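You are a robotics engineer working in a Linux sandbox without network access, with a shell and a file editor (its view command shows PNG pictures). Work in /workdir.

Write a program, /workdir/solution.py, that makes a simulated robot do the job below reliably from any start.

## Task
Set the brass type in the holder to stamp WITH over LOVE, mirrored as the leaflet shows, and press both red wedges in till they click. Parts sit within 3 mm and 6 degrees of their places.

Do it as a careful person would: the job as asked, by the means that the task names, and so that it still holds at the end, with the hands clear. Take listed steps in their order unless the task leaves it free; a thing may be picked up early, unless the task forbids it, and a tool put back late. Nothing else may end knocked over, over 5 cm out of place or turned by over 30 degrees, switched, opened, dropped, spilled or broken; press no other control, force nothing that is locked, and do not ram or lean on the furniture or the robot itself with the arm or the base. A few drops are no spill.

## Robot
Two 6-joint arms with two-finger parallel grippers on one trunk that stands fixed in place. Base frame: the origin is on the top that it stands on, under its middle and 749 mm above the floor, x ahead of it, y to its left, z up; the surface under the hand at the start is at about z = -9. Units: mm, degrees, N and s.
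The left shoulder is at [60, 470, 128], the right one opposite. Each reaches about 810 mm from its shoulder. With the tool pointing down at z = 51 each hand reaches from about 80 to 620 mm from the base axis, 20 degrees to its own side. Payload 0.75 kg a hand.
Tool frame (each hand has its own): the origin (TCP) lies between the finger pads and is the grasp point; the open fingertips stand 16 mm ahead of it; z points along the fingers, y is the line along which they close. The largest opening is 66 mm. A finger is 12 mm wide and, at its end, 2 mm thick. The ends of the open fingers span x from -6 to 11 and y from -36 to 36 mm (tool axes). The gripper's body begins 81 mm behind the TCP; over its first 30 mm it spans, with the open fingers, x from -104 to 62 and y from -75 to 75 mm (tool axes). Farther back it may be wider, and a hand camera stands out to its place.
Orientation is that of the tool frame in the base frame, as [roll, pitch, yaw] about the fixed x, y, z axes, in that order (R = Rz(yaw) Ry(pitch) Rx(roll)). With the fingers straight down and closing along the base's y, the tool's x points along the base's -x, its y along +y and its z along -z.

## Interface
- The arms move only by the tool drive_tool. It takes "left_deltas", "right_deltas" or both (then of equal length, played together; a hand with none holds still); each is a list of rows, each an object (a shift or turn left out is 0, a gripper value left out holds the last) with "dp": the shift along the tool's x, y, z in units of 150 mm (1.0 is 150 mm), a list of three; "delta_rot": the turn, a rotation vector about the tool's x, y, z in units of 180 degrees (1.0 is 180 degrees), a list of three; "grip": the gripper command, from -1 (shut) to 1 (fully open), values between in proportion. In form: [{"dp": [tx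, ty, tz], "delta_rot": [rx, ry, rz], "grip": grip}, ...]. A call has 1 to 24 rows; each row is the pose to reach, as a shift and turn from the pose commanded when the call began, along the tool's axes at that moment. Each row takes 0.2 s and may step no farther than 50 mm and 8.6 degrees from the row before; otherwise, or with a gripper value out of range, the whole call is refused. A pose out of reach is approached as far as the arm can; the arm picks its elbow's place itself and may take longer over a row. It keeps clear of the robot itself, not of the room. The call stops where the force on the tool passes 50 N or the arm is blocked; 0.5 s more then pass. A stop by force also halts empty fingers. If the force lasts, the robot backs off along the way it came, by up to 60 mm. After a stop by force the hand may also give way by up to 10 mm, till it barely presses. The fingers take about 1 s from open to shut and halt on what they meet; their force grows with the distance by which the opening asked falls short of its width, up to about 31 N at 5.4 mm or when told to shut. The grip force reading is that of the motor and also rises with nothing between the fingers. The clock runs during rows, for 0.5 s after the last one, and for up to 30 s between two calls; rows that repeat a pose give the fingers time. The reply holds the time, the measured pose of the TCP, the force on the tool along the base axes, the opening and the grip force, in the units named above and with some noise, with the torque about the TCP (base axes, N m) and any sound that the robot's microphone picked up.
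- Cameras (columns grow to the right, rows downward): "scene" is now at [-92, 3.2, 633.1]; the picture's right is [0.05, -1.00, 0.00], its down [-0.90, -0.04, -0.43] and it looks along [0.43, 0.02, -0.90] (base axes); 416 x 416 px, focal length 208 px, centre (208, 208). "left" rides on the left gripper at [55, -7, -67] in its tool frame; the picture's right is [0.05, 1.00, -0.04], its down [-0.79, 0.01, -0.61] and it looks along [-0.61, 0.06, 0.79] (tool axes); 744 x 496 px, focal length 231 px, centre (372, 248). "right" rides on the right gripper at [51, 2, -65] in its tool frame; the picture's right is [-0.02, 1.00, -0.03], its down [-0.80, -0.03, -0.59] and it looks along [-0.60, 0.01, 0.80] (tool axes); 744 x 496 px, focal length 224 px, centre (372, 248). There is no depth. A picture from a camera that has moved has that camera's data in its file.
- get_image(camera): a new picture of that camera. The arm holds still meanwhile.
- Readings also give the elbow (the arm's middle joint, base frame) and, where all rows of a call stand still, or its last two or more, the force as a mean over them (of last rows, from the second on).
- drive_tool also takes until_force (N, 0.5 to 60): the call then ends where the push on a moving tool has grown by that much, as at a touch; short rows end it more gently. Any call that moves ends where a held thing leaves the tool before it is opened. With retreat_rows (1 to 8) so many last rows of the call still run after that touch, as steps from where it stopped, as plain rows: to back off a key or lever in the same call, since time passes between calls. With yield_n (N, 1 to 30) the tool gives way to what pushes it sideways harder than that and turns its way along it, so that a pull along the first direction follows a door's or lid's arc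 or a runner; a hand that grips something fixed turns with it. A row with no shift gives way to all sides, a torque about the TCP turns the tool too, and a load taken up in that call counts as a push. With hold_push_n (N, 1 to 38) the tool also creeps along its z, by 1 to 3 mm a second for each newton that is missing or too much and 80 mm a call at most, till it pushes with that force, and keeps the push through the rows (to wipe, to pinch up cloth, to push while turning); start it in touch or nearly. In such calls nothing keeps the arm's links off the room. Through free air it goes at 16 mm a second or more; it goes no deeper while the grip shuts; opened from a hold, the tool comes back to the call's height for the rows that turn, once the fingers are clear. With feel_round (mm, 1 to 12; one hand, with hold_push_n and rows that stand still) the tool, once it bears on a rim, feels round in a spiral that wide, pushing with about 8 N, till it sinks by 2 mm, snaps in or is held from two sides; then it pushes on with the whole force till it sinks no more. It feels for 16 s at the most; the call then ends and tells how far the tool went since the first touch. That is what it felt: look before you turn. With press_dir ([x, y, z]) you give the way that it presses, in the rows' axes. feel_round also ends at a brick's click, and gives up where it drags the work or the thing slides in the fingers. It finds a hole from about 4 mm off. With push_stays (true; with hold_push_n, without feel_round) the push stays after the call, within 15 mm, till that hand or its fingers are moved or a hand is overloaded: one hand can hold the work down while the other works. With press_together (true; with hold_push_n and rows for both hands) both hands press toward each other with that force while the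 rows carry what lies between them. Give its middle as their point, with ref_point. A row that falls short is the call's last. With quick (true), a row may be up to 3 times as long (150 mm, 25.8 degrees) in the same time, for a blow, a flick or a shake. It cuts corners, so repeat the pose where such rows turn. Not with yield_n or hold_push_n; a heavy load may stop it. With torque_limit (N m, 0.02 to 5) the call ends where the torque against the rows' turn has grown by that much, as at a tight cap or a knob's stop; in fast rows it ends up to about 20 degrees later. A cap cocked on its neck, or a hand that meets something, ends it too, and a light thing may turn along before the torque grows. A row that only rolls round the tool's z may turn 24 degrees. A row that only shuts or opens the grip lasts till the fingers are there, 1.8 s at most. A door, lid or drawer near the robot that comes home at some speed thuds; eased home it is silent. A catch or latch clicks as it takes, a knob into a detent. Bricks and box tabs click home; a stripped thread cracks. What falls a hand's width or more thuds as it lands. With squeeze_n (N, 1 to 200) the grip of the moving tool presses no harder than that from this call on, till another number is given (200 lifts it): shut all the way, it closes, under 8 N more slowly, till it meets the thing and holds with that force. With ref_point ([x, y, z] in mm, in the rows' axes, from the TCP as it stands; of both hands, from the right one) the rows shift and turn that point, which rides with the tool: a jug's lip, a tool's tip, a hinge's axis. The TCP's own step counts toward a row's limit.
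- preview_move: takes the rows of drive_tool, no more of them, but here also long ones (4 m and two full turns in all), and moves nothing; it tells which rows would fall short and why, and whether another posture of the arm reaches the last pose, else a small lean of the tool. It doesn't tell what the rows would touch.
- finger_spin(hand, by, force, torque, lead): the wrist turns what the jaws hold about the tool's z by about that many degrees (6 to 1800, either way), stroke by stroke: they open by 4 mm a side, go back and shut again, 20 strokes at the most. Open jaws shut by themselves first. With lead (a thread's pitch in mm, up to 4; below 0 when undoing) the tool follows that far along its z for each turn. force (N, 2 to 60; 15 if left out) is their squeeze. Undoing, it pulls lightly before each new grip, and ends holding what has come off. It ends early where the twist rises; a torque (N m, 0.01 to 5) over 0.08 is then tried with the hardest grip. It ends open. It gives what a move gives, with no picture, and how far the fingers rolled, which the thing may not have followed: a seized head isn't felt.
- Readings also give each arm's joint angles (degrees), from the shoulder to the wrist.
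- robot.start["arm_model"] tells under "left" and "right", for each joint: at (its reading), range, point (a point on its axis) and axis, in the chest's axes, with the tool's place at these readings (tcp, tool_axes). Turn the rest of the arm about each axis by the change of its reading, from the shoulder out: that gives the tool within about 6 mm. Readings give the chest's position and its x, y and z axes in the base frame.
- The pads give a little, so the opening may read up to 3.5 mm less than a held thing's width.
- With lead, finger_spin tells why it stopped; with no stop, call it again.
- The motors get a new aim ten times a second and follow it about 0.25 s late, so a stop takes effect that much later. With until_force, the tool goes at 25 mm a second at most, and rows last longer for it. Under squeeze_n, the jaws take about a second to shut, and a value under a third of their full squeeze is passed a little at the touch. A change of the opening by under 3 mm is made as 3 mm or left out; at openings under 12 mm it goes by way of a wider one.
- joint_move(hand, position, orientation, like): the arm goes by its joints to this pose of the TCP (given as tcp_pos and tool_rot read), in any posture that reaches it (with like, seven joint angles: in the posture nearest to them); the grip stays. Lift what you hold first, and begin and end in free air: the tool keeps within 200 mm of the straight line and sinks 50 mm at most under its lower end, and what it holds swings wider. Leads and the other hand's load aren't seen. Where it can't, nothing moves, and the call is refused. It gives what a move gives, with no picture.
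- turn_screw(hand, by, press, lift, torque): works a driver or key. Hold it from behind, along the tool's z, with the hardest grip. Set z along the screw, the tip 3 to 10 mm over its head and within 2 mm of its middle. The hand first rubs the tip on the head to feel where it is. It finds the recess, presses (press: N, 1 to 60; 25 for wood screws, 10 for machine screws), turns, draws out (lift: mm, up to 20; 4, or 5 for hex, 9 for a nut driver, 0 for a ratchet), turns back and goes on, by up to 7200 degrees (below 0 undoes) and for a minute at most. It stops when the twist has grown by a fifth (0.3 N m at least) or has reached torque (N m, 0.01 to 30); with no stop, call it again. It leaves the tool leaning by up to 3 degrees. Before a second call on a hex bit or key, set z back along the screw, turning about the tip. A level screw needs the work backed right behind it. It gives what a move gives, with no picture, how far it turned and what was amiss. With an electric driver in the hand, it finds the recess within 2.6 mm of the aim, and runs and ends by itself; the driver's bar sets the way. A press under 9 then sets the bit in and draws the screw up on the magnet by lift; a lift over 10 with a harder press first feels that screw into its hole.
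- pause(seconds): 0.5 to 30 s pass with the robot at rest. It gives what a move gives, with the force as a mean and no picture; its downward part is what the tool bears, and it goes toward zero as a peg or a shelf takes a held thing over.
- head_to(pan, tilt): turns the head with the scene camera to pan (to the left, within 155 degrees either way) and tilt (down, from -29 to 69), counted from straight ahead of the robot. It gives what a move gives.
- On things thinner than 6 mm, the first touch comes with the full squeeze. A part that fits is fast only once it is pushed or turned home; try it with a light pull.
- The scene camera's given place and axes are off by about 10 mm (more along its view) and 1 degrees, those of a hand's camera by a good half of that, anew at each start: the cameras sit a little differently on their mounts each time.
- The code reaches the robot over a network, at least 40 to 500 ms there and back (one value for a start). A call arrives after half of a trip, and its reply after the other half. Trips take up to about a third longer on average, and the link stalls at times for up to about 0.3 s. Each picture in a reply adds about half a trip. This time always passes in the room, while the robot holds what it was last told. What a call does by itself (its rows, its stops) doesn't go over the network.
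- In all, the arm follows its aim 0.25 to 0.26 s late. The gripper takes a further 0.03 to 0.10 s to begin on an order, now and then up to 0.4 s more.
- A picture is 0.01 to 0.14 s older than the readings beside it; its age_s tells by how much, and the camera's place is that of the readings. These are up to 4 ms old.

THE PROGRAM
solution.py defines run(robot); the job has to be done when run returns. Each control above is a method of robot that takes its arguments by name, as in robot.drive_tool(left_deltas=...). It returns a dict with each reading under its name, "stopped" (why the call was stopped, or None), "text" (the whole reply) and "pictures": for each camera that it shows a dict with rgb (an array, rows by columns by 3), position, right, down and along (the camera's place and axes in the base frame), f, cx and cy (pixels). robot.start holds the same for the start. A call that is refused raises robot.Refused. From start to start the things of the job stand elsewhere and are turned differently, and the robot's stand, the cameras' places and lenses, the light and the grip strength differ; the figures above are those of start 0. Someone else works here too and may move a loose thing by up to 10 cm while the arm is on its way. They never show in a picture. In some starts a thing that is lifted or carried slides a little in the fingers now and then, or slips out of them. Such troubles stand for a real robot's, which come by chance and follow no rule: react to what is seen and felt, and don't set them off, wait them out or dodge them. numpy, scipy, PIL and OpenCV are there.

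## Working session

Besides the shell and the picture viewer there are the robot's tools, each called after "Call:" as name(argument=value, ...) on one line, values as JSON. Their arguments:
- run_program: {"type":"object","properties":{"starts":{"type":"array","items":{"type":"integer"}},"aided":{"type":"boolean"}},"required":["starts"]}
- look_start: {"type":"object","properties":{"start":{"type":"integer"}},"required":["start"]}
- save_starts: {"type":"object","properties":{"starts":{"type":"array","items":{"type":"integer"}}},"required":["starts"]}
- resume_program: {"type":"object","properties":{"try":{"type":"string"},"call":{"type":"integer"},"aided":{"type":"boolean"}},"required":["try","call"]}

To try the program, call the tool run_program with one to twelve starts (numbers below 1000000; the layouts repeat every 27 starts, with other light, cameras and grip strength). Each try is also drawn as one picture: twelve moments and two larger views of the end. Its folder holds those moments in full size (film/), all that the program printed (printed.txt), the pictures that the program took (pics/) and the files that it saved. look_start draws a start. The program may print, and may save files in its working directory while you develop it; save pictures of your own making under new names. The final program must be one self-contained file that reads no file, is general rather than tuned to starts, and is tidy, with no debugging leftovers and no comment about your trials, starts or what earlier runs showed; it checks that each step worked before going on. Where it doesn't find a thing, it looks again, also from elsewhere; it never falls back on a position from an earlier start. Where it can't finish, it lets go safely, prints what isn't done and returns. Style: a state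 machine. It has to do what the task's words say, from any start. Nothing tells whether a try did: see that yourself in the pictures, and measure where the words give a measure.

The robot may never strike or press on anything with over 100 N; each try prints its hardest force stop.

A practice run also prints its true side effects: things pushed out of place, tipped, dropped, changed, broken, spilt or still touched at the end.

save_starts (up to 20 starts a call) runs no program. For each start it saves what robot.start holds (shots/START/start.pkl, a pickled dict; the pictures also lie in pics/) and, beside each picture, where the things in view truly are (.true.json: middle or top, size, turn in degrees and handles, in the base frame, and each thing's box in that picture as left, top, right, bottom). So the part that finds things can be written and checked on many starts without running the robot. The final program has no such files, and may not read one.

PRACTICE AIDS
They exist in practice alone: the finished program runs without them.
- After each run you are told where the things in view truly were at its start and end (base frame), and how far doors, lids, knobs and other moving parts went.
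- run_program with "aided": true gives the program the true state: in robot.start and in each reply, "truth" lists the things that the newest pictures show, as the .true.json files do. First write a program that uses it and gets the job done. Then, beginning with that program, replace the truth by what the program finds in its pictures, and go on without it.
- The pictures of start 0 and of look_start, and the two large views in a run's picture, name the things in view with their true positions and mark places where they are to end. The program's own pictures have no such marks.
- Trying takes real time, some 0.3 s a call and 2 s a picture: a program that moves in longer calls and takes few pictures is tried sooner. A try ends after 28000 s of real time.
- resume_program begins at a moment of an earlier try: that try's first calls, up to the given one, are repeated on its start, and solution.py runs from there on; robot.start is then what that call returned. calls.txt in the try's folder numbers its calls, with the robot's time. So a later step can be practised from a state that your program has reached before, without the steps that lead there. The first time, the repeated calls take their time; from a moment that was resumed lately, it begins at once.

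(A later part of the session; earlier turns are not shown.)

```bash
cd /workdir && cat src/30_models.py src/40_detection.py
```

```text
# ------------------------------------------------------------------------- shapes of the things

FINGER_EDGE = np.array([(-19.4, 4.03, -40), (-4.93, -0.05, 0), (4.93, -0.05, 0), (4.93, 1.69, 0), (8.51, 9.77, -18)])
FINGER_ROOT = [(-5, 2, 0), (-27, 5, -61), (22, 5, -61), (-27, 24, -61), (22, 24, -61), (15, 20, -38)]
FINGER = [Solid(np.r_[FINGER_EDGE, FINGER_ROOT] * (1, side, 1)) for side in (1, -1)]


def finger_model(opening):
    model = Model()
    for side in (1, -1):
        corners = (FINGER_EDGE + (0, opening / 2, 0)) * (1, side, 1)
        for first in (0, 1, 3):
            model.add_edge(*corners[first:first + 2][::-side], (0.6, 0, -0.8), DARK, 1.0, trim=1.0)
    return model


def finger_solids(tool, opening, margin):
    return [solid.at(tool @ pose((0, side * opening / 2, 0)), margin)
            for side, solid in zip((1, -1), FINGER)]


def rectangle(x_from, x_to, y_from, y_to, height):
    return np.array([(x_from, y_from, height), (x_to, y_from, height),
                     (x_to, y_to, height), (x_from, y_to, height)], float)



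CHANNEL_LENGTH, CHANNEL_WIDTH, CHANNEL_DEPTH, LINE_OFFSET = 102.2, 25.8, 10.0, 24.0
HOLDER_FLOOR, TRAY_FLOOR, TRAY_RIM = 12.0, 5.0, 9.0


@lru_cache(None)
def holder_model():
    """The holder's frame lies in the channels' floor, x along the lines and y up the letters."""
    model = Model([Solid(box((-84.4, 84.4), (-55.4, 55.4), (-HOLDER_FLOOR, -1.2)))])
    end, inner, outer = CHANNEL_LENGTH / 2, LINE_OFFSET - CHANNEL_WIDTH / 2, LINE_OFFSET + CHANNEL_WIDTH / 2

    def add_face(xs, ys, height, layer, spacing):
        model.add_ring(rectangle(*sorted(xs), *sorted(ys), height), UP, layer, spacing, trim=1.5)

    def add_wall(xs, ys, lead_x, lead_y):
        top = np.add(xs, lead_x), np.add(ys, lead_y)
        model.solids.append(Solid(np.r_[box(xs, ys, (0, CHANNEL_DEPTH - 3)), box(*top, (CHANNEL_DEPTH,))]))
        add_face(*top, CHANNEL_DEPTH, BRIGHT, 3.0)

    add_wall((-end, end), (-inner, inner), (-0.2, 0.2), (1.5, -1.5))
    for side in (1, -1):
        add_wall((-end, end), (side * outer, side * 50.1), (-0.2, 0.2), (side * 1.5, 0))
        add_wall((side * end, side * 80.1), (-50.1, 50.1), (side * 1.55, 0), 0)
        add_face((-end, end), (side * inner, side * outer), 0, BRIGHT, 4.0)
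        add_face((side * 80, side * 106.6), (-11.5, 11.5), -8.4, METAL, 4.0)
    add_face((-84.4, 84.4), (-55.4, 55.4), -1.2, METAL, 8.0)
    return model


def both_halves(right):
    right = np.array(right, float)
    return np.r_[right, (right[::-1] * (-1, 1))[right[::-1, 0] > 0]]


def with_foot(head, flip=(1, -1), order=-1):
    return np.r_[head, np.array(head)[::order] * flip]


def oval(half_width, half_height):
    angles = np.arange(0, 360, 15) * DEG
    return np.c_[half_width * np.cos(angles), half_height * np.sin(angles)]


WEDGE = "wedge"
BODY_DEPTH, BODY_HEIGHT, TYPE_HEIGHT, WEDGE_HEIGHT = 25.0, 21.0, 23.5, 21.5
REVERSIBLE = ("I", "H", "O", "N", WEDGE)
WIDTHS = dict(W=30, I=12, T=20, H=23, L=19, O=22.6, V=25.8, E=17.6, N=21.5, A=27.2, F=16.4, wedge=16)
GLYPHS = dict(
    W=[both_halves([(0, 4.2), (3.7, -9.6), (7.3, -9.6), (11.1, 7.3), (13.6, 7.3), (13.6, 9.6), (6.2, 9.6),
                    (6.2, 7.3), (7.75, 7.3), (5.25, -3.2), (1.75, 9.6)])],
    I=[both_halves(with_foot([(4.55, -9.6), (4.55, -7.3), (2.1, -7.3)]))],
    T=[both_halves([(3.7, -9.6), (3.7, -7.3), (2.05, -7.3), (2.05, 6.75), (6.25, 6.75), (6.25, 3.4),
                    (8.45, 3.4), (8.45, 9.6)])],
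    H=[both_halves(with_foot([(4.3, -1.45), (4.3, -7.3), (2.65, -7.3), (2.65, -9.6), (10.15, -9.6),
                              (10.15, -7.3), (8.45, -7.3)]))],
    L=[np.array([(-7.85, -9.6), (7.85, -9.6), (7.85, -7.3), (6.3, -7.3), (6.3, 7.3), (7.85, 7.3), (7.85, 9.6),
                 (0.55, 9.6), (0.55, 7.3), (2.2, 7.3), (2.2, -6.75), (-5.65, -6.75), (-5.65, -3.4),
                 (-7.85, -3.4)])],
    O=[oval(9.85, 9.7), oval(5.75, 6.75)[::-1]],
    V=[both_halves([(1.8, -9.6), (8.4, 7.3), (11.35, 7.3), (11.35, 9.6), (3.85, 9.6), (3.85, 7.3), (4.9, 7.3),
                    (0, -4.7)])],
    E=[with_foot([(5.6, 7.3), (7.3, 7.3), (7.3, 9.6), (-7.3, 9.6), (-7.3, 3.8), (-5.05, 3.8), (-5.05, 6.75),
                  (1.55, 6.75), (1.55, 1.35), (-3.45, 1.35)])],
    N=[with_foot([(3.4, 3.0), (3.4, -7.3), (1.7, -7.3), (1.7, -9.6), (9.25, -9.6), (9.25, -7.3), (7.5, -7.3),
                  (7.5, 7.3), (9.25, 7.3), (9.25, 9.6), (1.7, 9.6), (1.7, 7.3), (2.4, 7.3)], (-1, -1), 1)],
    A=[both_halves([(4.7, -4.6), (5.8, -7.3), (4.65, -7.3), (4.65, -9.6), (12.1, -9.6), (12.1, -7.3),
                    (9.2, -7.3), (1.8, 9.6)]), both_halves([(0, 5.4), (3.4, -2.2)])],
    F=[np.array([(-0.8, -9.6), (6.7, -9.6), (6.7, -7.3), (4.95, -7.3), (4.95, 7.3), (6.7, 7.3), (6.7, 9.6),
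                 (-6.7, 9.6), (-6.7, 3.8), (-4.45, 3.8), (-4.45, 6.75), (0.85, 6.75), (0.85, 1.35),
                 (-2.6, 1.35), (-2.6, -1.35), (0.85, -1.35), (0.85, -7.3), (-0.8, -7.3)])])


@lru_cache(None)
def body_of(name):
    """A part's frame lies in the middle of its foot, x along the line and y up the letter."""
    x, y = WIDTHS[name] / 2, BODY_DEPTH / 2
    height, (cut_x, cut_y, cut_z) = (WEDGE_HEIGHT, (4, 1, 7.2)) if name == WEDGE else (BODY_HEIGHT, (1, 1, 1.5))
    return Solid(np.r_[box((-x, x), (-y, y), (cut_z, height)), rectangle(cut_x - x, x - cut_x, cut_y - y, y - cut_y, 0)])


@lru_cache(None)
def block_model(name):
    model = Model([body_of(name)])
    model.add_outline(body_of(name), RED if name == WEDGE else BRASS, 2.5)
    model.add_outline(body_of(name), CREASE, 8.0)
    return model


@lru_cache(None)
def part_model(name, tumbled=False):
    model = Model([body_of(name)])
    if name == WEDGE:
        model.add_outline(body_of(name), RED, 1.0)
        model.add_outline(body_of(name), CREASE, 3.0)
        return model
    model.add_outline(body_of(name), BRASS, 1.5, skip=UP)
    if tumbled:
        model.add_outline(body_of(name), CREASE, 4.0, skip=UP)
    x, y = WIDTHS[name] / 2 - 0.5, BODY_DEPTH / 2 - 0.5
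    model.add_ring(rectangle(-x, x, -y, y, BODY_HEIGHT), UP, DARK, 1.5)
    for ring in GLYPHS[name]:
        model.add_ring(np.c_[ring * 1.007, np.full(len(ring), TYPE_HEIGHT)], UP, BRIGHT, 1.2, trim=0.3)
    return model


def size_of(name):
    return np.array([WIDTHS[name], BODY_DEPTH, WEDGE_HEIGHT if name == WEDGE else TYPE_HEIGHT])


@dataclass(eq=False)
class Part:
    """A letter or a wedge, with how well the picture that it was found in agrees with it."""
    name: str
    frame: np.ndarray
    scale: float
    score: float = 1.0

    @classmethod
    def resting(cls, name, scale, spot, rotation):
        """The part as it lies, so turned, with its middle over a spot on the ground."""
        size = size_of(name) * scale
        middle = spot + UP * (np.abs(rotation[2]) @ size / 2)
        return cls(name, pose(middle - rotation[:, 2] * size[2] / 2, rotation), scale)

    def at(self, frame):
        return Part(self.name, frame, self.scale, self.score)

    @property
    def size(self):
        return size_of(self.name) * self.scale

    @property
    def middle(self):
        return apply(self.frame, UP * self.size / 2)

    @property
    def ground(self):
        return self.middle[2] - np.abs(self.frame[2, :3]) @ self.size / 2

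    @property
    def tumbled(self):
        return bool(self.frame[2, 2] < 0.8)

    @property
    def model(self):
        return part_model(self.name, self.tumbled)

    def solid(self, margin=0.0):
        return body_of(self.name).at(self.frame, margin, self.scale)

# ---------------------------------------------------------- finding parts with a hand's camera

SURE = 0.87
FACE_YAWS = np.arange(0, 360, 12) * DEG
UPRIGHT = np.eye(3)
ON_SIDE = rot_y(90 * DEG)
RESTS = (UPRIGHT, ON_SIDE, ON_SIDE.T, rot_x(90 * DEG), rot_x(-90 * DEG), rot_x(180 * DEG))


def draw_face(name, yaw, pixels, step):
    """A letter's face from above, dark with a bright glyph, on a square of middling brightness."""
    fine = 4
    canvas = np.full((pixels * fine, pixels * fine), 0.65, np.float32)
    x, y = WIDTHS[name] / 2 - 0.5, BODY_DEPTH / 2 - 0.5
    for rings, shade in (([rectangle(-x, x, -y, y, 0)[:, :2]], 0.15), (GLYPHS[name], 1.0)):
        corners = [(ring @ rot_z(yaw)[:2, :2].T / step + pixels / 2) * fine - 0.5 for ring in rings]
        cv2.fillPoly(canvas, [np.round(ring * 8).astype(np.int32) for ring in corners], shade, shift=3)
    return cv2.resize(canvas, (pixels, pixels), interpolation=cv2.INTER_AREA)


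@lru_cache(None)
def face_patterns():
    """Each letter's face under each yaw, and masks of the faces with a narrow border, as columns."""
    patterns, masks = [], []
    for name, yaw in itertools.product(GLYPHS, FACE_YAWS):
        mask = np.all(np.abs(plane_grid(31, 1.3) @ rot_z(yaw)) < size_of(name) / 2 + 1.5, 2).ravel()
        pattern = cv2.GaussianBlur(draw_face(name, yaw, 31, 1.3), (0, 0), 0.8).ravel()
        patterns.append(unit((pattern - pattern[mask].mean()) * mask) / np.sqrt(mask.sum()))
        masks.append(mask / mask.sum())
    return np.array(patterns, np.float32).T, np.array(masks, np.float32).T


def plane_grid(pixels, step):
    """A square of points round the origin, with x along the columns and y along the rows."""
    x, y = np.meshgrid(*[(np.arange(pixels) - (pixels - 1) / 2) * step] * 2)
    return np.dstack([x, y, np.zeros_like(x)])


def likeness(view, part, covers=()):
    """The correlation between a letter's glyph and what the picture shows in its place."""
    flat = plane_grid(60, 0.5)
    points = apply(inverse(view.pose) @ part.frame, (flat + UP * TYPE_HEIGHT) * part.scale)
    inside = (np.abs(flat[..., 0]) < WIDTHS[part.name] / 2 - 2) & (np.abs(flat[..., 1]) < BODY_DEPTH / 2 - 2)
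    inside[inside] = view.shows(points[inside], covers)
    if inside.sum() < 400:
        return 0.0
    drawn = cv2.GaussianBlur(draw_face(part.name, 0, 60, 0.5), (0, 0), 1.6 * points[30, 30, 2] / view.focal)
    return np.corrcoef(drawn[inside], sample(view.layers[BRIGHT], view.project(points))[inside] + 1e-3 * drawn[inside])[0, 1]


def tinted(view, name):
    """1 for each pixel that has the colour of this part's sides."""
    return view.red_mask if name == WEDGE else view.brass_mask


def redness(view, wedge, covers):
    """Near 1 if the picture is red just inside a wedge's outline, and not just outside it."""
    points, normals, layers, _ = wedge.model.visible(view, inverse(view.pose) @ wedge.frame, wedge.scale, covers)
    if RED not in layers:
        return 0.0
    pixels, inward = view.project(points[layers == RED])[None], 3 * normals[layers == RED]
    inside = np.mean(sample(view.layers[RED], pixels + inward) > 0)
    return min(inside / 0.65, 1) - np.mean(sample(tinted(view, WEDGE), pixels - inward))


def in_camera(view, deviations, axes=np.eye(3)):
    """The covariance in a camera's axes of a pose with these deviations along the given axes."""
    turn = np.kron(np.eye(2), view.pose[:3, :3].T @ axes)
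    return turn @ np.diag(deviations ** 2) @ turn.T


def fit_part(view, part, doubt, covers=(), reaches=(4, 3, 2, 1.5), search=0):
    """The part drawn on to the picture, after a search of so many mm across the line of sight."""
    model, prior = part.model, inverse(view.pose) @ part.frame
    starts = [prior]
    if search:
        across = np.linalg.svd(prior[None, :3, 3])[2][::-1]
        shifts = box(*[np.arange(-search, search + 0.1, 0.8)] * 2, (0,)) @ across
        starts += rough_poses(view, model, [prior], part.scale, shifts, 2, covers, blur=1.2)
    fits = [fit_model(view, model, start, part.scale, doubt, reaches, covers, prior) for start in starts]
    found = [Part(part.name, view.pose @ fit.frame, part.scale, fit.support) for fit in fits]
    for each in found:
        if part.name == WEDGE:
            each.score *= redness(view, each, covers)
        elif not part.tumbled and unit(prior[:3, 3]) @ prior[:3, 2] < -0.45:
            each.score = (each.score + 2 * likeness(view, each, covers)) / 3
    return max(found, key=lambda each: each.score)


def face_matches(view, centre, scale, radius):
    """Spots on the ground where a letter may stand, and how well each letter matches there under each yaw."""
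    step = 1.3 * scale
    ground = plane_grid(int(2 * radius / step), step) + centre
    points = apply(inverse(view.pose), ground + UP * TYPE_HEIGHT * scale)
    plan = cv2.GaussianBlur(np.log(sample(view.layers[BRIGHT], view.project(points)).clip(0) + 40), (0, 0), 0.6)
    inner = np.s_[15:-15, 15:-15]
    busy = cv2.blur((plan - cv2.blur(plan, (7, 7))) ** 2, (11, 11))[inner] > 0.008
    busy[busy] = view.shows(points[inner][busy])
    patterns, masks = face_patterns()
    rows, columns = np.nonzero(busy)
    matches = np.zeros((len(rows), patterns.shape[1]), np.float32)
    for batch in batches(len(rows)):
        windows = np.lib.stride_tricks.sliding_window_view(plan, (31, 31))[rows[batch], columns[batch]].reshape(-1, 31 * 31)
        matches[batch] = windows @ patterns / np.sqrt(windows ** 2 @ masks - (windows @ masks) ** 2 + 0.015)
    return ground[inner][busy], matches.reshape(-1, len(GLYPHS), len(FACE_YAWS))


def upright_letters(view, centre, scale, radius):
    """The letters that stand round this point on the ground."""
    spots, matches = face_matches(view, centre, scale, radius)
    left, letters = matches.max((1, 2)), []
    while np.any(left > 0.5) and len(letters) < 20:
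        away, fits = norm(spots - spots[left.argmax()]), []
        near = matches[away < 9]
        for letter in np.argsort(-near.max((0, 2)))[:4]:
            spot, yaw = np.unravel_index(near[:, letter].argmax(), near[:, letter].shape)
            name = list(GLYPHS)[letter]
            for flip in (0, np.pi)[:1 if name in REVERSIBLE else 2]:
                guess = Part.resting(name, scale, spots[away < 9][spot], rot_z(FACE_YAWS[yaw] + flip))
                fits.append(fit_part(view, guess, in_camera(view, spread(8, (1, 1, 8))), reaches=(2.5, 2, 1.5, 1.5)))
        letters.append(max(fits, key=lambda fit: fit.score))
        left[away < (18 if letters[-1].score >= SURE else 10) * scale] = 0
    return [letter for letter in letters if letter.score > 0.7
            and not any(other.score > letter.score and norm(other.middle - letter.middle) < 15 for other in letters)]


def unexplained(view, name, known):
    """The pixels of each patch of a part's colour that doesn't belong to one of the known parts."""
    mask = tinted(view, name).copy()
    for part in known:
        corners = apply(inverse(view.pose), part.middle + 1.4 * (part.solid().corners - part.middle))
        if corners[:, 2].min() > 20:
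            cv2.fillConvexPoly(mask, cv2.convexHull(view.project(corners).astype(np.int32)), 0)
    return patches(cv2.morphologyEx(mask, cv2.MORPH_OPEN, np.ones((4, 4), np.uint8)))


def patches(mask, least=40):
    """The pixels of each connected part of a mask."""
    count, labels, stats, _ = cv2.connectedComponentsWithStats(mask.astype(np.uint8))
    return [np.argwhere(labels == label)[:, ::-1] for label in range(1, count) if stats[label, cv2.CC_STAT_AREA] >= least]


def resting_wedge(view, scale, pixel, ground, covers):
    """The wedge that is seen at this pixel, if it rests flat on the ground."""
    fits = []
    shifts = box(*[np.arange(-6, 6.1, 1.0)] * 2, (0,)) @ view.pose[:3, :3]
    for rest in RESTS:
        height = Part.resting(WEDGE, scale, ground * UP, rest).middle[2]
        spot = np.r_[view.on_plane(pixel, height)[:2], ground]
        frames = [inverse(view.pose) @ Part.resting(WEDGE, scale, spot, rot_z(yaw * DEG) @ rest).frame
                  for yaw in range(0, 180, 10)]
        for frame in rough_poses(view, part_model(WEDGE), frames, scale, shifts, 2, covers, blur=1.5):
            wedge = fit_part(view, Part(WEDGE, view.pose @ frame, scale), in_camera(view, spread(4, (1, 1, 8))), covers)
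            wedge.score -= 0.002 * max(abs(wedge.ground - ground) - 3, 0) ** 2
            fits.append(wedge)
    return max(fits, key=lambda fit: fit.score)


def held_part(view, part, hand, covers):
    """A part between the fingers: as it sat before, unless the picture shows that it has slid
    or, more clearly still, that it has swung."""
    def merit(each):
        return each.score - 0.05 * (each is not steady) - min(0.025 * norm(difference(each.frame, part.frame)[3:]) / DEG, 0.3)

    doubt = in_camera(view, spread((0.4, 0.3, 0.4), 0.6), hand[:3, :3])
    steady = fit_part(view, part, doubt, covers, (2, 1.5, 1.5))
    fingers = inverse(view.pose) @ hand
    shifts = box(np.arange(-9, 9.1, 0.9), (0,), np.arange(-9, 12.1, 1.2)) @ fingers[:3, :3].T
    fits = [steady]
    for swings, leeway, count in (((0,), 0.6, 3), (range(-42, 43, 6), 4, 4)):
        frames = [fingers @ pose(rotation=rot_y(swing * DEG)) @ inverse(hand) @ part.frame for swing in swings]
        doubt = in_camera(view, spread((1.5, 0.3, 1.5), (0.6, leeway, 0.6)), hand[:3, :3])
        fits += [fit_part(view, part.at(view.pose @ frame), doubt, covers, (3, 2, 1.5))
                 for frame in rough_poses(view, part.model, frames, part.scale, shifts, count, covers, blur=1.5)]
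    note("in hand", part.name, *[x for each in (steady, max(fits, key=merit)) for x in (each.score, (difference(inverse(hand) @ each.frame, inverse(hand) @ part.frame) / spread(1, 1)).round(1))])  #dev
    return max(fits, key=merit)


def grounded(view, part, ground):
    """The part moved along the line of sight till it rests at this height."""
    sight = unit(part.middle - view.pose[:3, 3])
    return part.at(shifted(part.frame, sight * (ground - part.ground) / sight[2]))
```

```bash
cd /workdir && cat src/42_examine.py src/45_overview.py src/50_arm.py
```

```text
# ------------------------------------------------- finding a part in any pose, from several views

BOX_TURNS = Rotation.create_group("O").as_matrix().round()


def stray_spots(view, name, known, height):
    """Where the picture shows a part-sized patch of a part's colour that no known part explains."""
    spots = []
    for patch in unexplained(view, name, known):
        outline = view.on_plane(cv2.convexHull(patch.astype(np.int32))[:, 0], height)
        if 80 < cv2.contourArea(outline[:, :2].astype(np.float32)) < 3000:
            spots.append(view.on_plane(patch.mean(0), height))
    return spots


def tinted_middle(views, name, spot, solids):
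    """The place near a spot, outside the solids, that most views show in a part's colour."""
    points = box(*[np.arange(-36, 37, 3)] * 3) + spot
    votes = np.mean([sample(tinted(view, name), view.project(apply(inverse(view.pose), points))[None])[0]
                     for view in views], 0) ** 4
    for solid in solids:
        votes *= np.max(points @ solid.normals.T + solid.offsets, 1) > 1
    return points[gaussian_filter(votes.reshape(25, 25, 25), 2.5, mode="constant").argmax()]


def edge_frames(views, name, spot, count):
    """The rotations whose axes run best along the edges of a part near this spot."""
    planes, weights = [], []
    for view in views:
        pixels = np.argwhere(cv2.dilate(tinted(view, name), np.ones((5, 5), np.uint8)))[:, ::-1]
        pixels = pixels[norm(np.cross(unit(view.rays(pixels)), spot - view.pose[:3, 3])) < 25]
        for layer in (RED if name == WEDGE else BRASS, CREASE):
            slopes = view.slopes(layer, 1.2)[pixels[:, 1], pixels[:, 0]]
            planes.append(unit(np.cross(view.rays(pixels), view.rays(pixels + unit(slopes[:, ::-1] * (1, -1))))))
            weights.append((norm(slopes) - 0.35).clip(0))
    planes, weights = np.concatenate(planes), np.concatenate(weights)
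    planes, weights = planes[weights > 0].astype(np.float32), weights[weights > 0].astype(np.float32)
    turns = Rotation.from_rotvec(box(*[np.arange(-45, 46, 6)] * 3) * DEG).as_matrix()
    along = np.array([np.exp(-(turn.T.astype(np.float32) @ planes.T / 0.07) ** 2) @ weights for turn in turns])
    scores, found = np.sqrt(along).sum(1), []
    for _ in range(count):
        found.append(turns[scores.argmax()])
        scores[np.einsum("aij,bij->ab", turns, found[-1] @ BOX_TURNS).max(1) > 1 + 2 * np.cos(14 * DEG)] = 0
    return found


def turned(part, middle, rotation):
    """The part with this rotation and the middle of its body there."""
    return part.at(pose(middle - rotation[:, 2] * BODY_HEIGHT * part.scale / 2, rotation))


def black_on_face(view, part, covers):
    """How many more black spots a letter shows on its face than on its plain sides."""
    grid = box(*[np.linspace(-1, 1, 9)] * 3)
    grid = grid[np.sum(np.abs(grid) == 1, 1) == 1]
    frame = inverse(view.pose) @ part.frame
    points = apply(frame, (grid + UP) * (WIDTHS[part.name], BODY_DEPTH, BODY_HEIGHT) * part.scale / 2)
    seen = view.shows(points, covers) & (np.sum(np.trunc(grid) @ frame[:3, :3].T * unit(points), 1) < -0.25)
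    _, green, blue = sample(view.rgb, view.project(points)[None])[0].T
    return np.where(grid[:, 2] == 1, 1, -1) @ (seen & (green < 60) & (green < 1.45 * blue + 3))


def fit_in_views(views, covers, part):
    """The part drawn on to several pictures. Its score falls where they disagree, and rises
    where they show its black face on the right side."""
    for _ in range(3):
        fits = [fit_part(view, part, in_camera(view, spread(0.7, 2)), hiding, (4, 2.5, 2)) for view, hiding in zip(views, covers)]
        steps = np.array([difference(fit.frame, part.frame) for fit in fits])
        scores = np.array([fit.score for fit in fits])
        step = np.average(steps, 0, scores.clip(0.05) ** 4)
        part = part.at(nudged(part.frame, step))
    part.score = np.mean(scores * np.exp(-np.sum(((steps - step) / spread(8, 15)) ** 2, 1)))
    if part.name != WEDGE:
        part.score += 0.2 * np.tanh(sum(map(black_on_face, views, fits, covers)) / 25)
    return part


def examine(views, solids, guess):
    """The part that lies somehow near a guessed place, with solids that may hide it."""
    covers = [[solid.at(inverse(view.pose)) for solid in solids] for view in views]
    spot, shifts = tinted_middle(views, guess.name, guess.middle, solids), box(*[np.arange(-12, 13, 2)] * 3)
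    placed = []
    for frame in edge_frames(views, guess.name, spot, 5):
        for order in itertools.permutations(range(3)):
            part = turned(guess, spot, frame[:, order] * np.linalg.det(frame[:, order]))
            scores = sum(edge_scores(view, block_model(part.name), inverse(view.pose) @ part.frame, part.scale,
                                     shifts @ view.pose[:3, :3], hiding, 2.0) for view, hiding in zip(views, covers))
            placed.append((scores.max(), spot + shifts[scores.argmax()], part.frame[:3, :3]))
    fits = [fit_in_views(views, covers, turned(guess, middle, rotation * flip))
            for _, middle, rotation in sorted(placed, key=lambda each: -each[0])[:10]
            for flip in ((1, 1, 1), (1, -1, -1), (-1, 1, -1), (-1, -1, 1))[:2 if guess.name in REVERSIBLE else 4]]
    record("examined", fits=[(f.name, f.frame, f.score) for f in fits])  #dev
    return max(fits, key=lambda fit: fit.score)

# ------------------------------------------------------------ the table, seen by the head camera

MAP_CELL = 5.0
MAP_CORNER = np.array([-100.0, -900.0])
MAP_POINTS = np.dstack(np.mgrid[0:240, 0:360]) * MAP_CELL + MAP_CORNER


def disc(diameter):
    return cv2.getStructuringElement(cv2.MORPH_ELLIPSE, (int(diameter / MAP_CELL) | 1,) * 2)


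def reshaped(mask, *steps):
    """A mask on the map after these (operation, diameter) steps."""
    for operation, diameter in steps:
        mask = cv2.morphologyEx(mask.astype(np.uint8), operation, disc(diameter))
    return mask > 0


def hull_mask(points):
    cells = np.round((points - MAP_CORNER) / MAP_CELL)[:, ::-1].astype(np.int32)
    return cv2.fillConvexPoly(np.zeros(MAP_POINTS.shape[:2], np.uint8), cv2.convexHull(cells), 1) > 0


def map_patches(mask, least):
    return [cells[:, ::-1] * MAP_CELL + MAP_CORNER for cells in patches(mask, least / MAP_CELL ** 2)]


def look_up(grid, corner, cell, points):
    cells = np.clip(np.round((points - corner) / cell).astype(int), 0, np.array(grid.shape) - 1)
    return grid[tuple(np.moveaxis(cells, -1, 0))]


class Overview:
    """Where the table's sides, the holder, the trays, red spots, bare table and tall things are, to some 20 mm."""

    def __init__(self, view):
        x, y = MAP_POINTS[..., 0], np.abs(MAP_POINTS[..., 1])
        grey, brown, lighter = self.mixture(view, (x > 50) & (x < 200) & (y < 300), (x > 50) & (x < 520) & (y < 400))
        table = (np.abs(grey) < 0.55 - 0.5 * lighter.clip(0)) & (np.abs(brown) < 0.4) & (lighter > -0.7)
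        self.bare = reshaped(table, (cv2.MORPH_OPEN, 20))
        top = hull_mask(np.concatenate(map_patches(reshaped(table & (x < 700) & (y < 720), (cv2.MORPH_OPEN, 50)), 8000)))
        self.sides = np.array([np.median(np.max(side * MAP_POINTS[..., 1] * top, 1)[50:110]) for side in (1, -1)])
        wood = reshaped(top & (brown > 0.5), (cv2.MORPH_CLOSE, 15), (cv2.MORPH_OPEN, 70))
        self.trays = [cv2.boxPoints(cv2.minAreaRect(patch.astype(np.float32))) for patch in map_patches(wood, 25000)]
        red = top & (grey > 0.6) & (brown > 0.9 - 0.2 * grey.clip(0, 3.5)) & (grey + brown > 1.9)
        low = reshaped(wood, (cv2.MORPH_CLOSE, 40)) | reshaped(red, (cv2.MORPH_DILATE, 15))
        other = reshaped(~table & ~low, (cv2.MORPH_CLOSE, 10), (cv2.MORPH_OPEN, 25), (cv2.MORPH_CLOSE, 20))
        metal = reshaped(~table & ~wood & (grey > 0.2) & (lighter > -0.7), (cv2.MORPH_OPEN, 10), (cv2.MORPH_CLOSE, 45))
        self.holder = self.find_holder(metal, other, top & (x > 120) & (x < 550) & (y < 300))
        other &= ~hull_mask(box((-72, 80), (-110, 110), (0,))[:, :2] + self.holder)
        amid_clutter = cv2.blur(other.astype(np.float32), (17, 17)) > 0.45
        self.red_spots = [patch.mean(0) for patch in map_patches(red & ~amid_clutter, 40)]
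        robot = (norm(MAP_POINTS) < 70) | (x < 180) & (y > 345)
        self.columns = self.find_columns(view.pose[:3, 3], other, top & ~robot)

    @staticmethod
    def mixture(view, mostly_table, work):
        """Each map cell's tint as shares of grey and of the trays' brown in the table's colour,
        and its brightness against the table's."""
        ground = np.dstack([MAP_POINTS, np.zeros(MAP_POINTS.shape[:2])])
        plan = sample(view.rgb, view.project(apply(inverse(view.pose), ground)))
        logs = np.log(cv2.GaussianBlur(plan, (0, 0), 0.8).clip(0) + 8)
        colour = logs - logs[..., 1:2] * (1, 0, 1)
        colour -= np.median(colour[mostly_table], 0)
        tints = colour[work & (colour[..., 1] > -0.35)][:, ::2]
        kinds = np.array([(0, 0), (0.2, 0.17), (0.39, -0.13)])
        for _ in range(3):
            nearest = np.argmin(norm(tints[:, None] - kinds), 1)
            kinds = np.array([np.median(np.r_[tints[nearest == kind], kinds[kind:kind + 1]], 0) for kind in range(3)])
        shares = (colour[..., ::2] - kinds[0]) @ np.linalg.inv(kinds[1:] - kinds[0])
        return shares[..., 0], shares[..., 1], colour[..., 1]

    @staticmethod
    def find_holder(metal, other, allowed):
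        """The holder is a patch of metal of its size with little else round it."""
        inner, outer = (cv2.blur(mask.astype(np.float32), size) for mask, size in ((metal, (33, 21)), (other, (55, 41))))
        return MAP_POINTS.reshape(-1, 2)[np.argmax((inner - outer) * allowed)]

    @staticmethod
    def find_columns(eye, other, allowed):
        """Seen from above, a tall thing is a streak that runs from its foot away from the camera."""
        columns = []
        ranges = np.arange(100, 1300, MAP_CELL)
        inland = reshaped(allowed, (cv2.MORPH_ERODE, 50))
        for angle in np.arange(-85, 85, 0.7) * DEG:
            line = eye[:2] + ranges[:, None] * (np.cos(angle), np.sin(angle))
            covered = np.r_[False, look_up(other, MAP_CORNER, MAP_CELL, line[:-1]), False]
            for first, last in np.flatnonzero(np.diff(covered)).reshape(-1, 2):
                height = eye[2] * (1 - (ranges[first] + 25) / ranges[last])
                if height > 50 and look_up(inland, MAP_CORNER, MAP_CELL, line[first]):
                    columns += [(*spot, min(height + 15, 300)) for spot in line[first:first + 8]]
        return np.array(columns).reshape(-1, 3)

# --------------------------------------------------------------------------------- driving an arm

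ROW_TIME, ROWS_A_CALL, WIDE_OPEN = 0.2, 24, 66.0
DOWN = np.diag([-1.0, 1.0, -1.0])

# How far each joint rests from its order: always, per N m of load, by friction, and by friction per N m.
TRAIL = np.ravel([(0, 0.06, 0.08, 0, 0, 0.02), (0, 0.155, 0.105, 0.25, 0.1, 0),
                  (0.13, 0.36, 0.4, 0.1, 0.19, 0.11), (0, 0.05, 0, 0, 0, 0)]) * DEG
TRAIL_DOUBT = np.ravel([(0.03, 0.08, 0.1, 0.05, 0.05, 0.05), (0, 0.03, 0.03, 0.2, 0.2, 0),
                        (0.05, 0.15, 0.15, 0.06, 0.1, 0.06), (0, 0.02, 0.02, 0, 0, 0)]) * DEG
JOINT_GIVE = np.array([0.15, 0.15, 0.13, 0.3, 0.3, 0.3]) * DEG


class Setback(Exception):
    """A step did not work, and has to be begun again from what the cameras now show."""


def pointing_down(position, yaw=0.0, lean=0.0):
    """A hand's pose. With a lean above 0 its camera looks down more steeply."""
    return pose(position, rot_z(yaw) @ DOWN @ rot_y(lean))


def timed(path, speed):
    """The pose for each row of a move along a path that starts and ends gently."""
    steps = np.array([difference(after, before) for before, after in zip(path, path[1:])])
    rows = np.r_[0, np.cumsum(np.hypot(norm(steps[:, :3]) / (speed * ROW_TIME), norm(steps[:, 3:]) / (6.5 * DEG)) + 1e-6)]
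    count = int(rows[-1] + 4)
    pace = np.minimum(np.minimum(np.arange(count) + 0.7, np.arange(count)[::-1] * 0.8 + 0.4), 2.5)
    places = np.interp(np.cumsum(pace) / pace.sum() * rows[-1], rows, np.arange(len(path)))
    legs = np.minimum(places.astype(int), len(steps) - 1)
    return np.array([nudged(path[leg], (place - leg) * steps[leg]) for leg, place in zip(legs, places)])


class Arm:
    """One arm. Its hand's frame lies between the fingertips, with the tool's axes.

    errors holds what the readings miss: six joint offsets, the shift and tilt of the shoulder,
    and a nudge of the hand. trail tells how the joints sag and stick; it is learnt on the way
    and allowed for in every order.
    """

    def __init__(self, robot, side):
        self.robot, self.side = robot, side
        self.errors = np.zeros(17)
        self.trail, self.trail_doubt = TRAIL, np.diag(TRAIL_DOUBT ** 2)
        self.mount = None
        self.read_mounts = []
        self.grip = WIDE_OPEN
        self.clicked = False
        self.other = self.last_path = None
        self.read(robot.start)
        self.order, self.in_step = self.joints, False

    def read(self, reply):
        rotation = Rotation.from_euler("xyz", reply[f"{self.side}_tool_rot"], degrees=True).as_matrix()
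        self.tool = pose(reply[f"{self.side}_tcp_pos"], rotation)
        self.joints = joints_for(self.side, self.tool)
        self.opening = reply[f"{self.side}_opening"]
        text = reply.get("text", "")
        self.clicked |= bool(re.search(r"heard:.*(snap|click)", text))
        self.stopped = reply.get("stopped") or ("out of reach" if "out of reach" in text else None)
        self.reply = reply

    @property
    def stand(self):
        shoulder = SHOULDERS[self.side]
        return pose(shoulder + self.errors[6:9], spin((*self.errors[9:11], 0))) @ pose(-shoulder)

    @property
    def fingertips(self):
        return nudged(FINGERTIPS, self.errors[11:])

    @property
    def hand(self):
        return self.stand @ linkage(self.side, self.joints + self.errors[:6])[0] @ self.fingertips

    def joints_at(self, hands):
        return joints_for(self.side, inverse(self.stand) @ hands @ inverse(self.fingertips)) - self.errors[:6]

    def joints_of(self, given):
        """The joints' readings, which a camera's given pose tells more finely than a reply."""
        first = self.read_mounts[0]
        return joints_for(self.side, given @ nudged(first, np.mean([difference(each, first) for each in self.read_mounts], 0)))

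    def look(self):
        view = View(self.robot.get_image(camera=self.side)["pictures"][self.side])
        if len(self.read_mounts) < 12:
            self.read_mounts.append(inverse(view.given) @ self.tool)
        self.joints = self.joints_of(view.given)
        if self.mount is None:
            self.find_fingers(view)
        view.pose = self.hand @ self.mount
        view.covers = finger_solids(inverse(self.mount), self.opening + 2, 0.7)
        return view

    def find_fingers(self, view):
        """Measures where the camera truly sits from where it sees the fingers."""
        model, given = finger_model(self.opening), self.read_mounts[-1] @ FINGERTIPS
        shifts = box(*[np.arange(-15, 15.1, 1.5)] * 2, np.arange(-21, 21.1, 3))
        fit = max((fit_model(view, model, start, 1, np.diag(spread(6, 0.4) ** 2), prior=given)
                   for start in rough_poses(view, model, [given], 1, shifts, 4)), key=lambda each: each.support)
        note("fingers", self.side, fit.support, difference(fit.frame, given)[:3])  #dev
        if fit.support < 0.6:
            raise Setback(f"the {self.side} camera doesn't show its fingers clearly")
        self.mount = inverse(fit.frame)

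    def trail_terms(self, joints, ways):
        loads = joint_loads(self.side, joints)
        return np.hstack([np.diag(term) for term in (np.ones(6), loads, -ways, -ways * np.abs(loads))])

    def learn_trail(self, ways):
        slopes = jacobian(self.side, self.joints)
        terms = slopes @ self.trail_terms(self.joints, ways)
        noise = np.diag(spread(0.45, 0.15) ** 2) + slopes * (np.where(ways, 0.03, 3) * DEG) ** 2 @ slopes.T
        surprise = slopes @ (self.joints - self.order) - terms @ self.trail
        weight = np.linalg.inv(terms @ self.trail_doubt @ terms.T + noise)
        if surprise @ weight @ surprise > 40:  #dev
            note("surprise", self.side, surprise / spread(1, 1))  #dev
        self.in_step &= surprise @ weight @ surprise < 40
        if self.in_step:
            gain = self.trail_doubt @ terms.T @ weight
            self.trail, self.trail_doubt = self.trail + gain @ surprise, self.trail_doubt - gain @ terms @ self.trail_doubt

    def orders_for(self, targets):
        """Joint orders that lead through these joint angles in spite of friction, and the way
        in which each joint moves last."""
        ways = np.zeros_like(targets)
        reached = self.joints
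        for way, target in zip(ways, targets):
            way[:] = np.sign(target - reached) * (np.abs(target - reached) > 0.025 * DEG)
            reached = np.where(way, target, reached)
        for row in range(len(ways) - 2, -1, -1):
            ways[row] = np.where(ways[row], ways[row], ways[row + 1])
        for row in range(1, len(ways)):
            ways[row] = np.where(ways[row], ways[row], ways[row - 1])
        return [np.where(way, target - self.trail_terms(target, way) @ self.trail, self.order)
                for target, way in zip([self.joints, *targets], [ways[0], *ways])], ways[-1]

    def send(self, orders, **options):
        """Plays joint orders, a row each, and tells whether they all ran."""
        tools = [linkage(self.side, self.order)[0]]
        for order in orders:
            last = tools[-1]
            step = difference(linkage(self.side, order)[0], last)
            count = 1 + int(max(norm(step[:3]) / 49, norm(step[3:]) / (8.4 * DEG)))
            tools += [nudged(last, step * (part + 1) / count) for part in range(count)]
        for chunk in np.array_split(np.arange(1, len(tools)), -((1 - len(tools)) // ROWS_A_CALL)):
            steps = inverse(tools[chunk[0] - 1]) @ np.array(tools)[chunk]
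            rows = [{"dp": (step[:3, 3] / 150).tolist(), "delta_rot": (spin_of(step[:3, :3]) / np.pi).tolist(),
                     "grip": 2 * self.grip / WIDE_OPEN - 1} for step in steps]
            self.read(self.robot.drive_tool(**{f"{self.side}_deltas": rows}, **options))
            if self.stopped:
                for arm in (self, self.other):
                    arm.read(self.reply)
                    arm.order, arm.in_step = arm.joints, False
                return False
        self.order = orders[-1]
        return True

    def follow(self, path, speed=150.0, grip=None, touching=False):
        """Leads the hand along a path. Moves that touch nothing teach the joints' trail."""
        self.grip = self.grip if grip is None else float(grip)
        self.last_path = timed([self.hand, *path], speed)
        targets = self.joints_at(self.last_path)
        orders, ways = self.orders_for(targets)
        before = self.joints  #dev
        if not self.send(orders + orders[-1:]):
            raise Setback(f"the {self.side} arm was stopped: {self.stopped}")
        record("move", side=self.side, before=before, targets=targets, orders=orders, ways=ways, joints=self.joints, touching=touching, in_step=self.in_step, error=difference(self.hand, path[-1]))  #dev
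        if not touching:
            self.learn_trail(ways)

    def go(self, goal, speed=60.0, grip=None, touching=False):
        self.follow([goal], speed, grip, touching)

    def back_off(self):
        """Goes a little way back along the path on which the arm was stopped."""
        reached = np.argmin([norm(difference(each, self.hand) / spread(3, 1)) for each in self.last_path])
        self.follow(self.last_path[reached::-1][:5], 60, touching=True)

        self.grip = float(opening)
        self.send([self.order] * 4)

    def press_down(self):
        """Presses ever harder on what the fingertips touch, till it clicks; then eases off."""
        touch, spot = self.order, self.hand[:3, 3]
        per_newton = -JOINT_GIVE * jacobian(self.side, self.joints)[2] / 1000
        for force in range(5, 85, 5):
            order = touch + force * per_newton
            if not self.send([(self.order + order) / 2] + [order] * 3):
                return
            drift = self.hand[:3, 3] - spot
            note("press", force, drift, self.reply[f"{self.side}_force"])  #dev
            if self.clicked or norm(self.reply[f"{self.side}_force"]) > 43 or norm(drift[:2]) > 4.5 or drift[2] < -12:
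                break
        self.send(list(np.linspace(self.order, touch, 6)[1:]))

    def fall_in_step(self):
        """After a stop it is only roughly known what pose the arm holds as its order; this gives it one."""
        if not self.in_step:
            self.order = self.joints - self.trail_terms(self.joints, np.zeros(6)) @ self.trail
            tool = linkage(self.side, self.order)[0]
            orientation = Rotation.from_matrix(tool[:3, :3]).as_euler("xyz", degrees=True)
            with suppress(self.robot.Refused):
                self.read(self.robot.joint_move(hand=self.side, position=tool[:3, 3].tolist(),
                                                orientation=orientation.tolist(), like=self.reply[f"{self.side}_joint angles"]))
                note("sync", self.side, (self.joints - self.order) / DEG, self.reply["stopped"])  #dev
                self.in_step = not self.stopped
```

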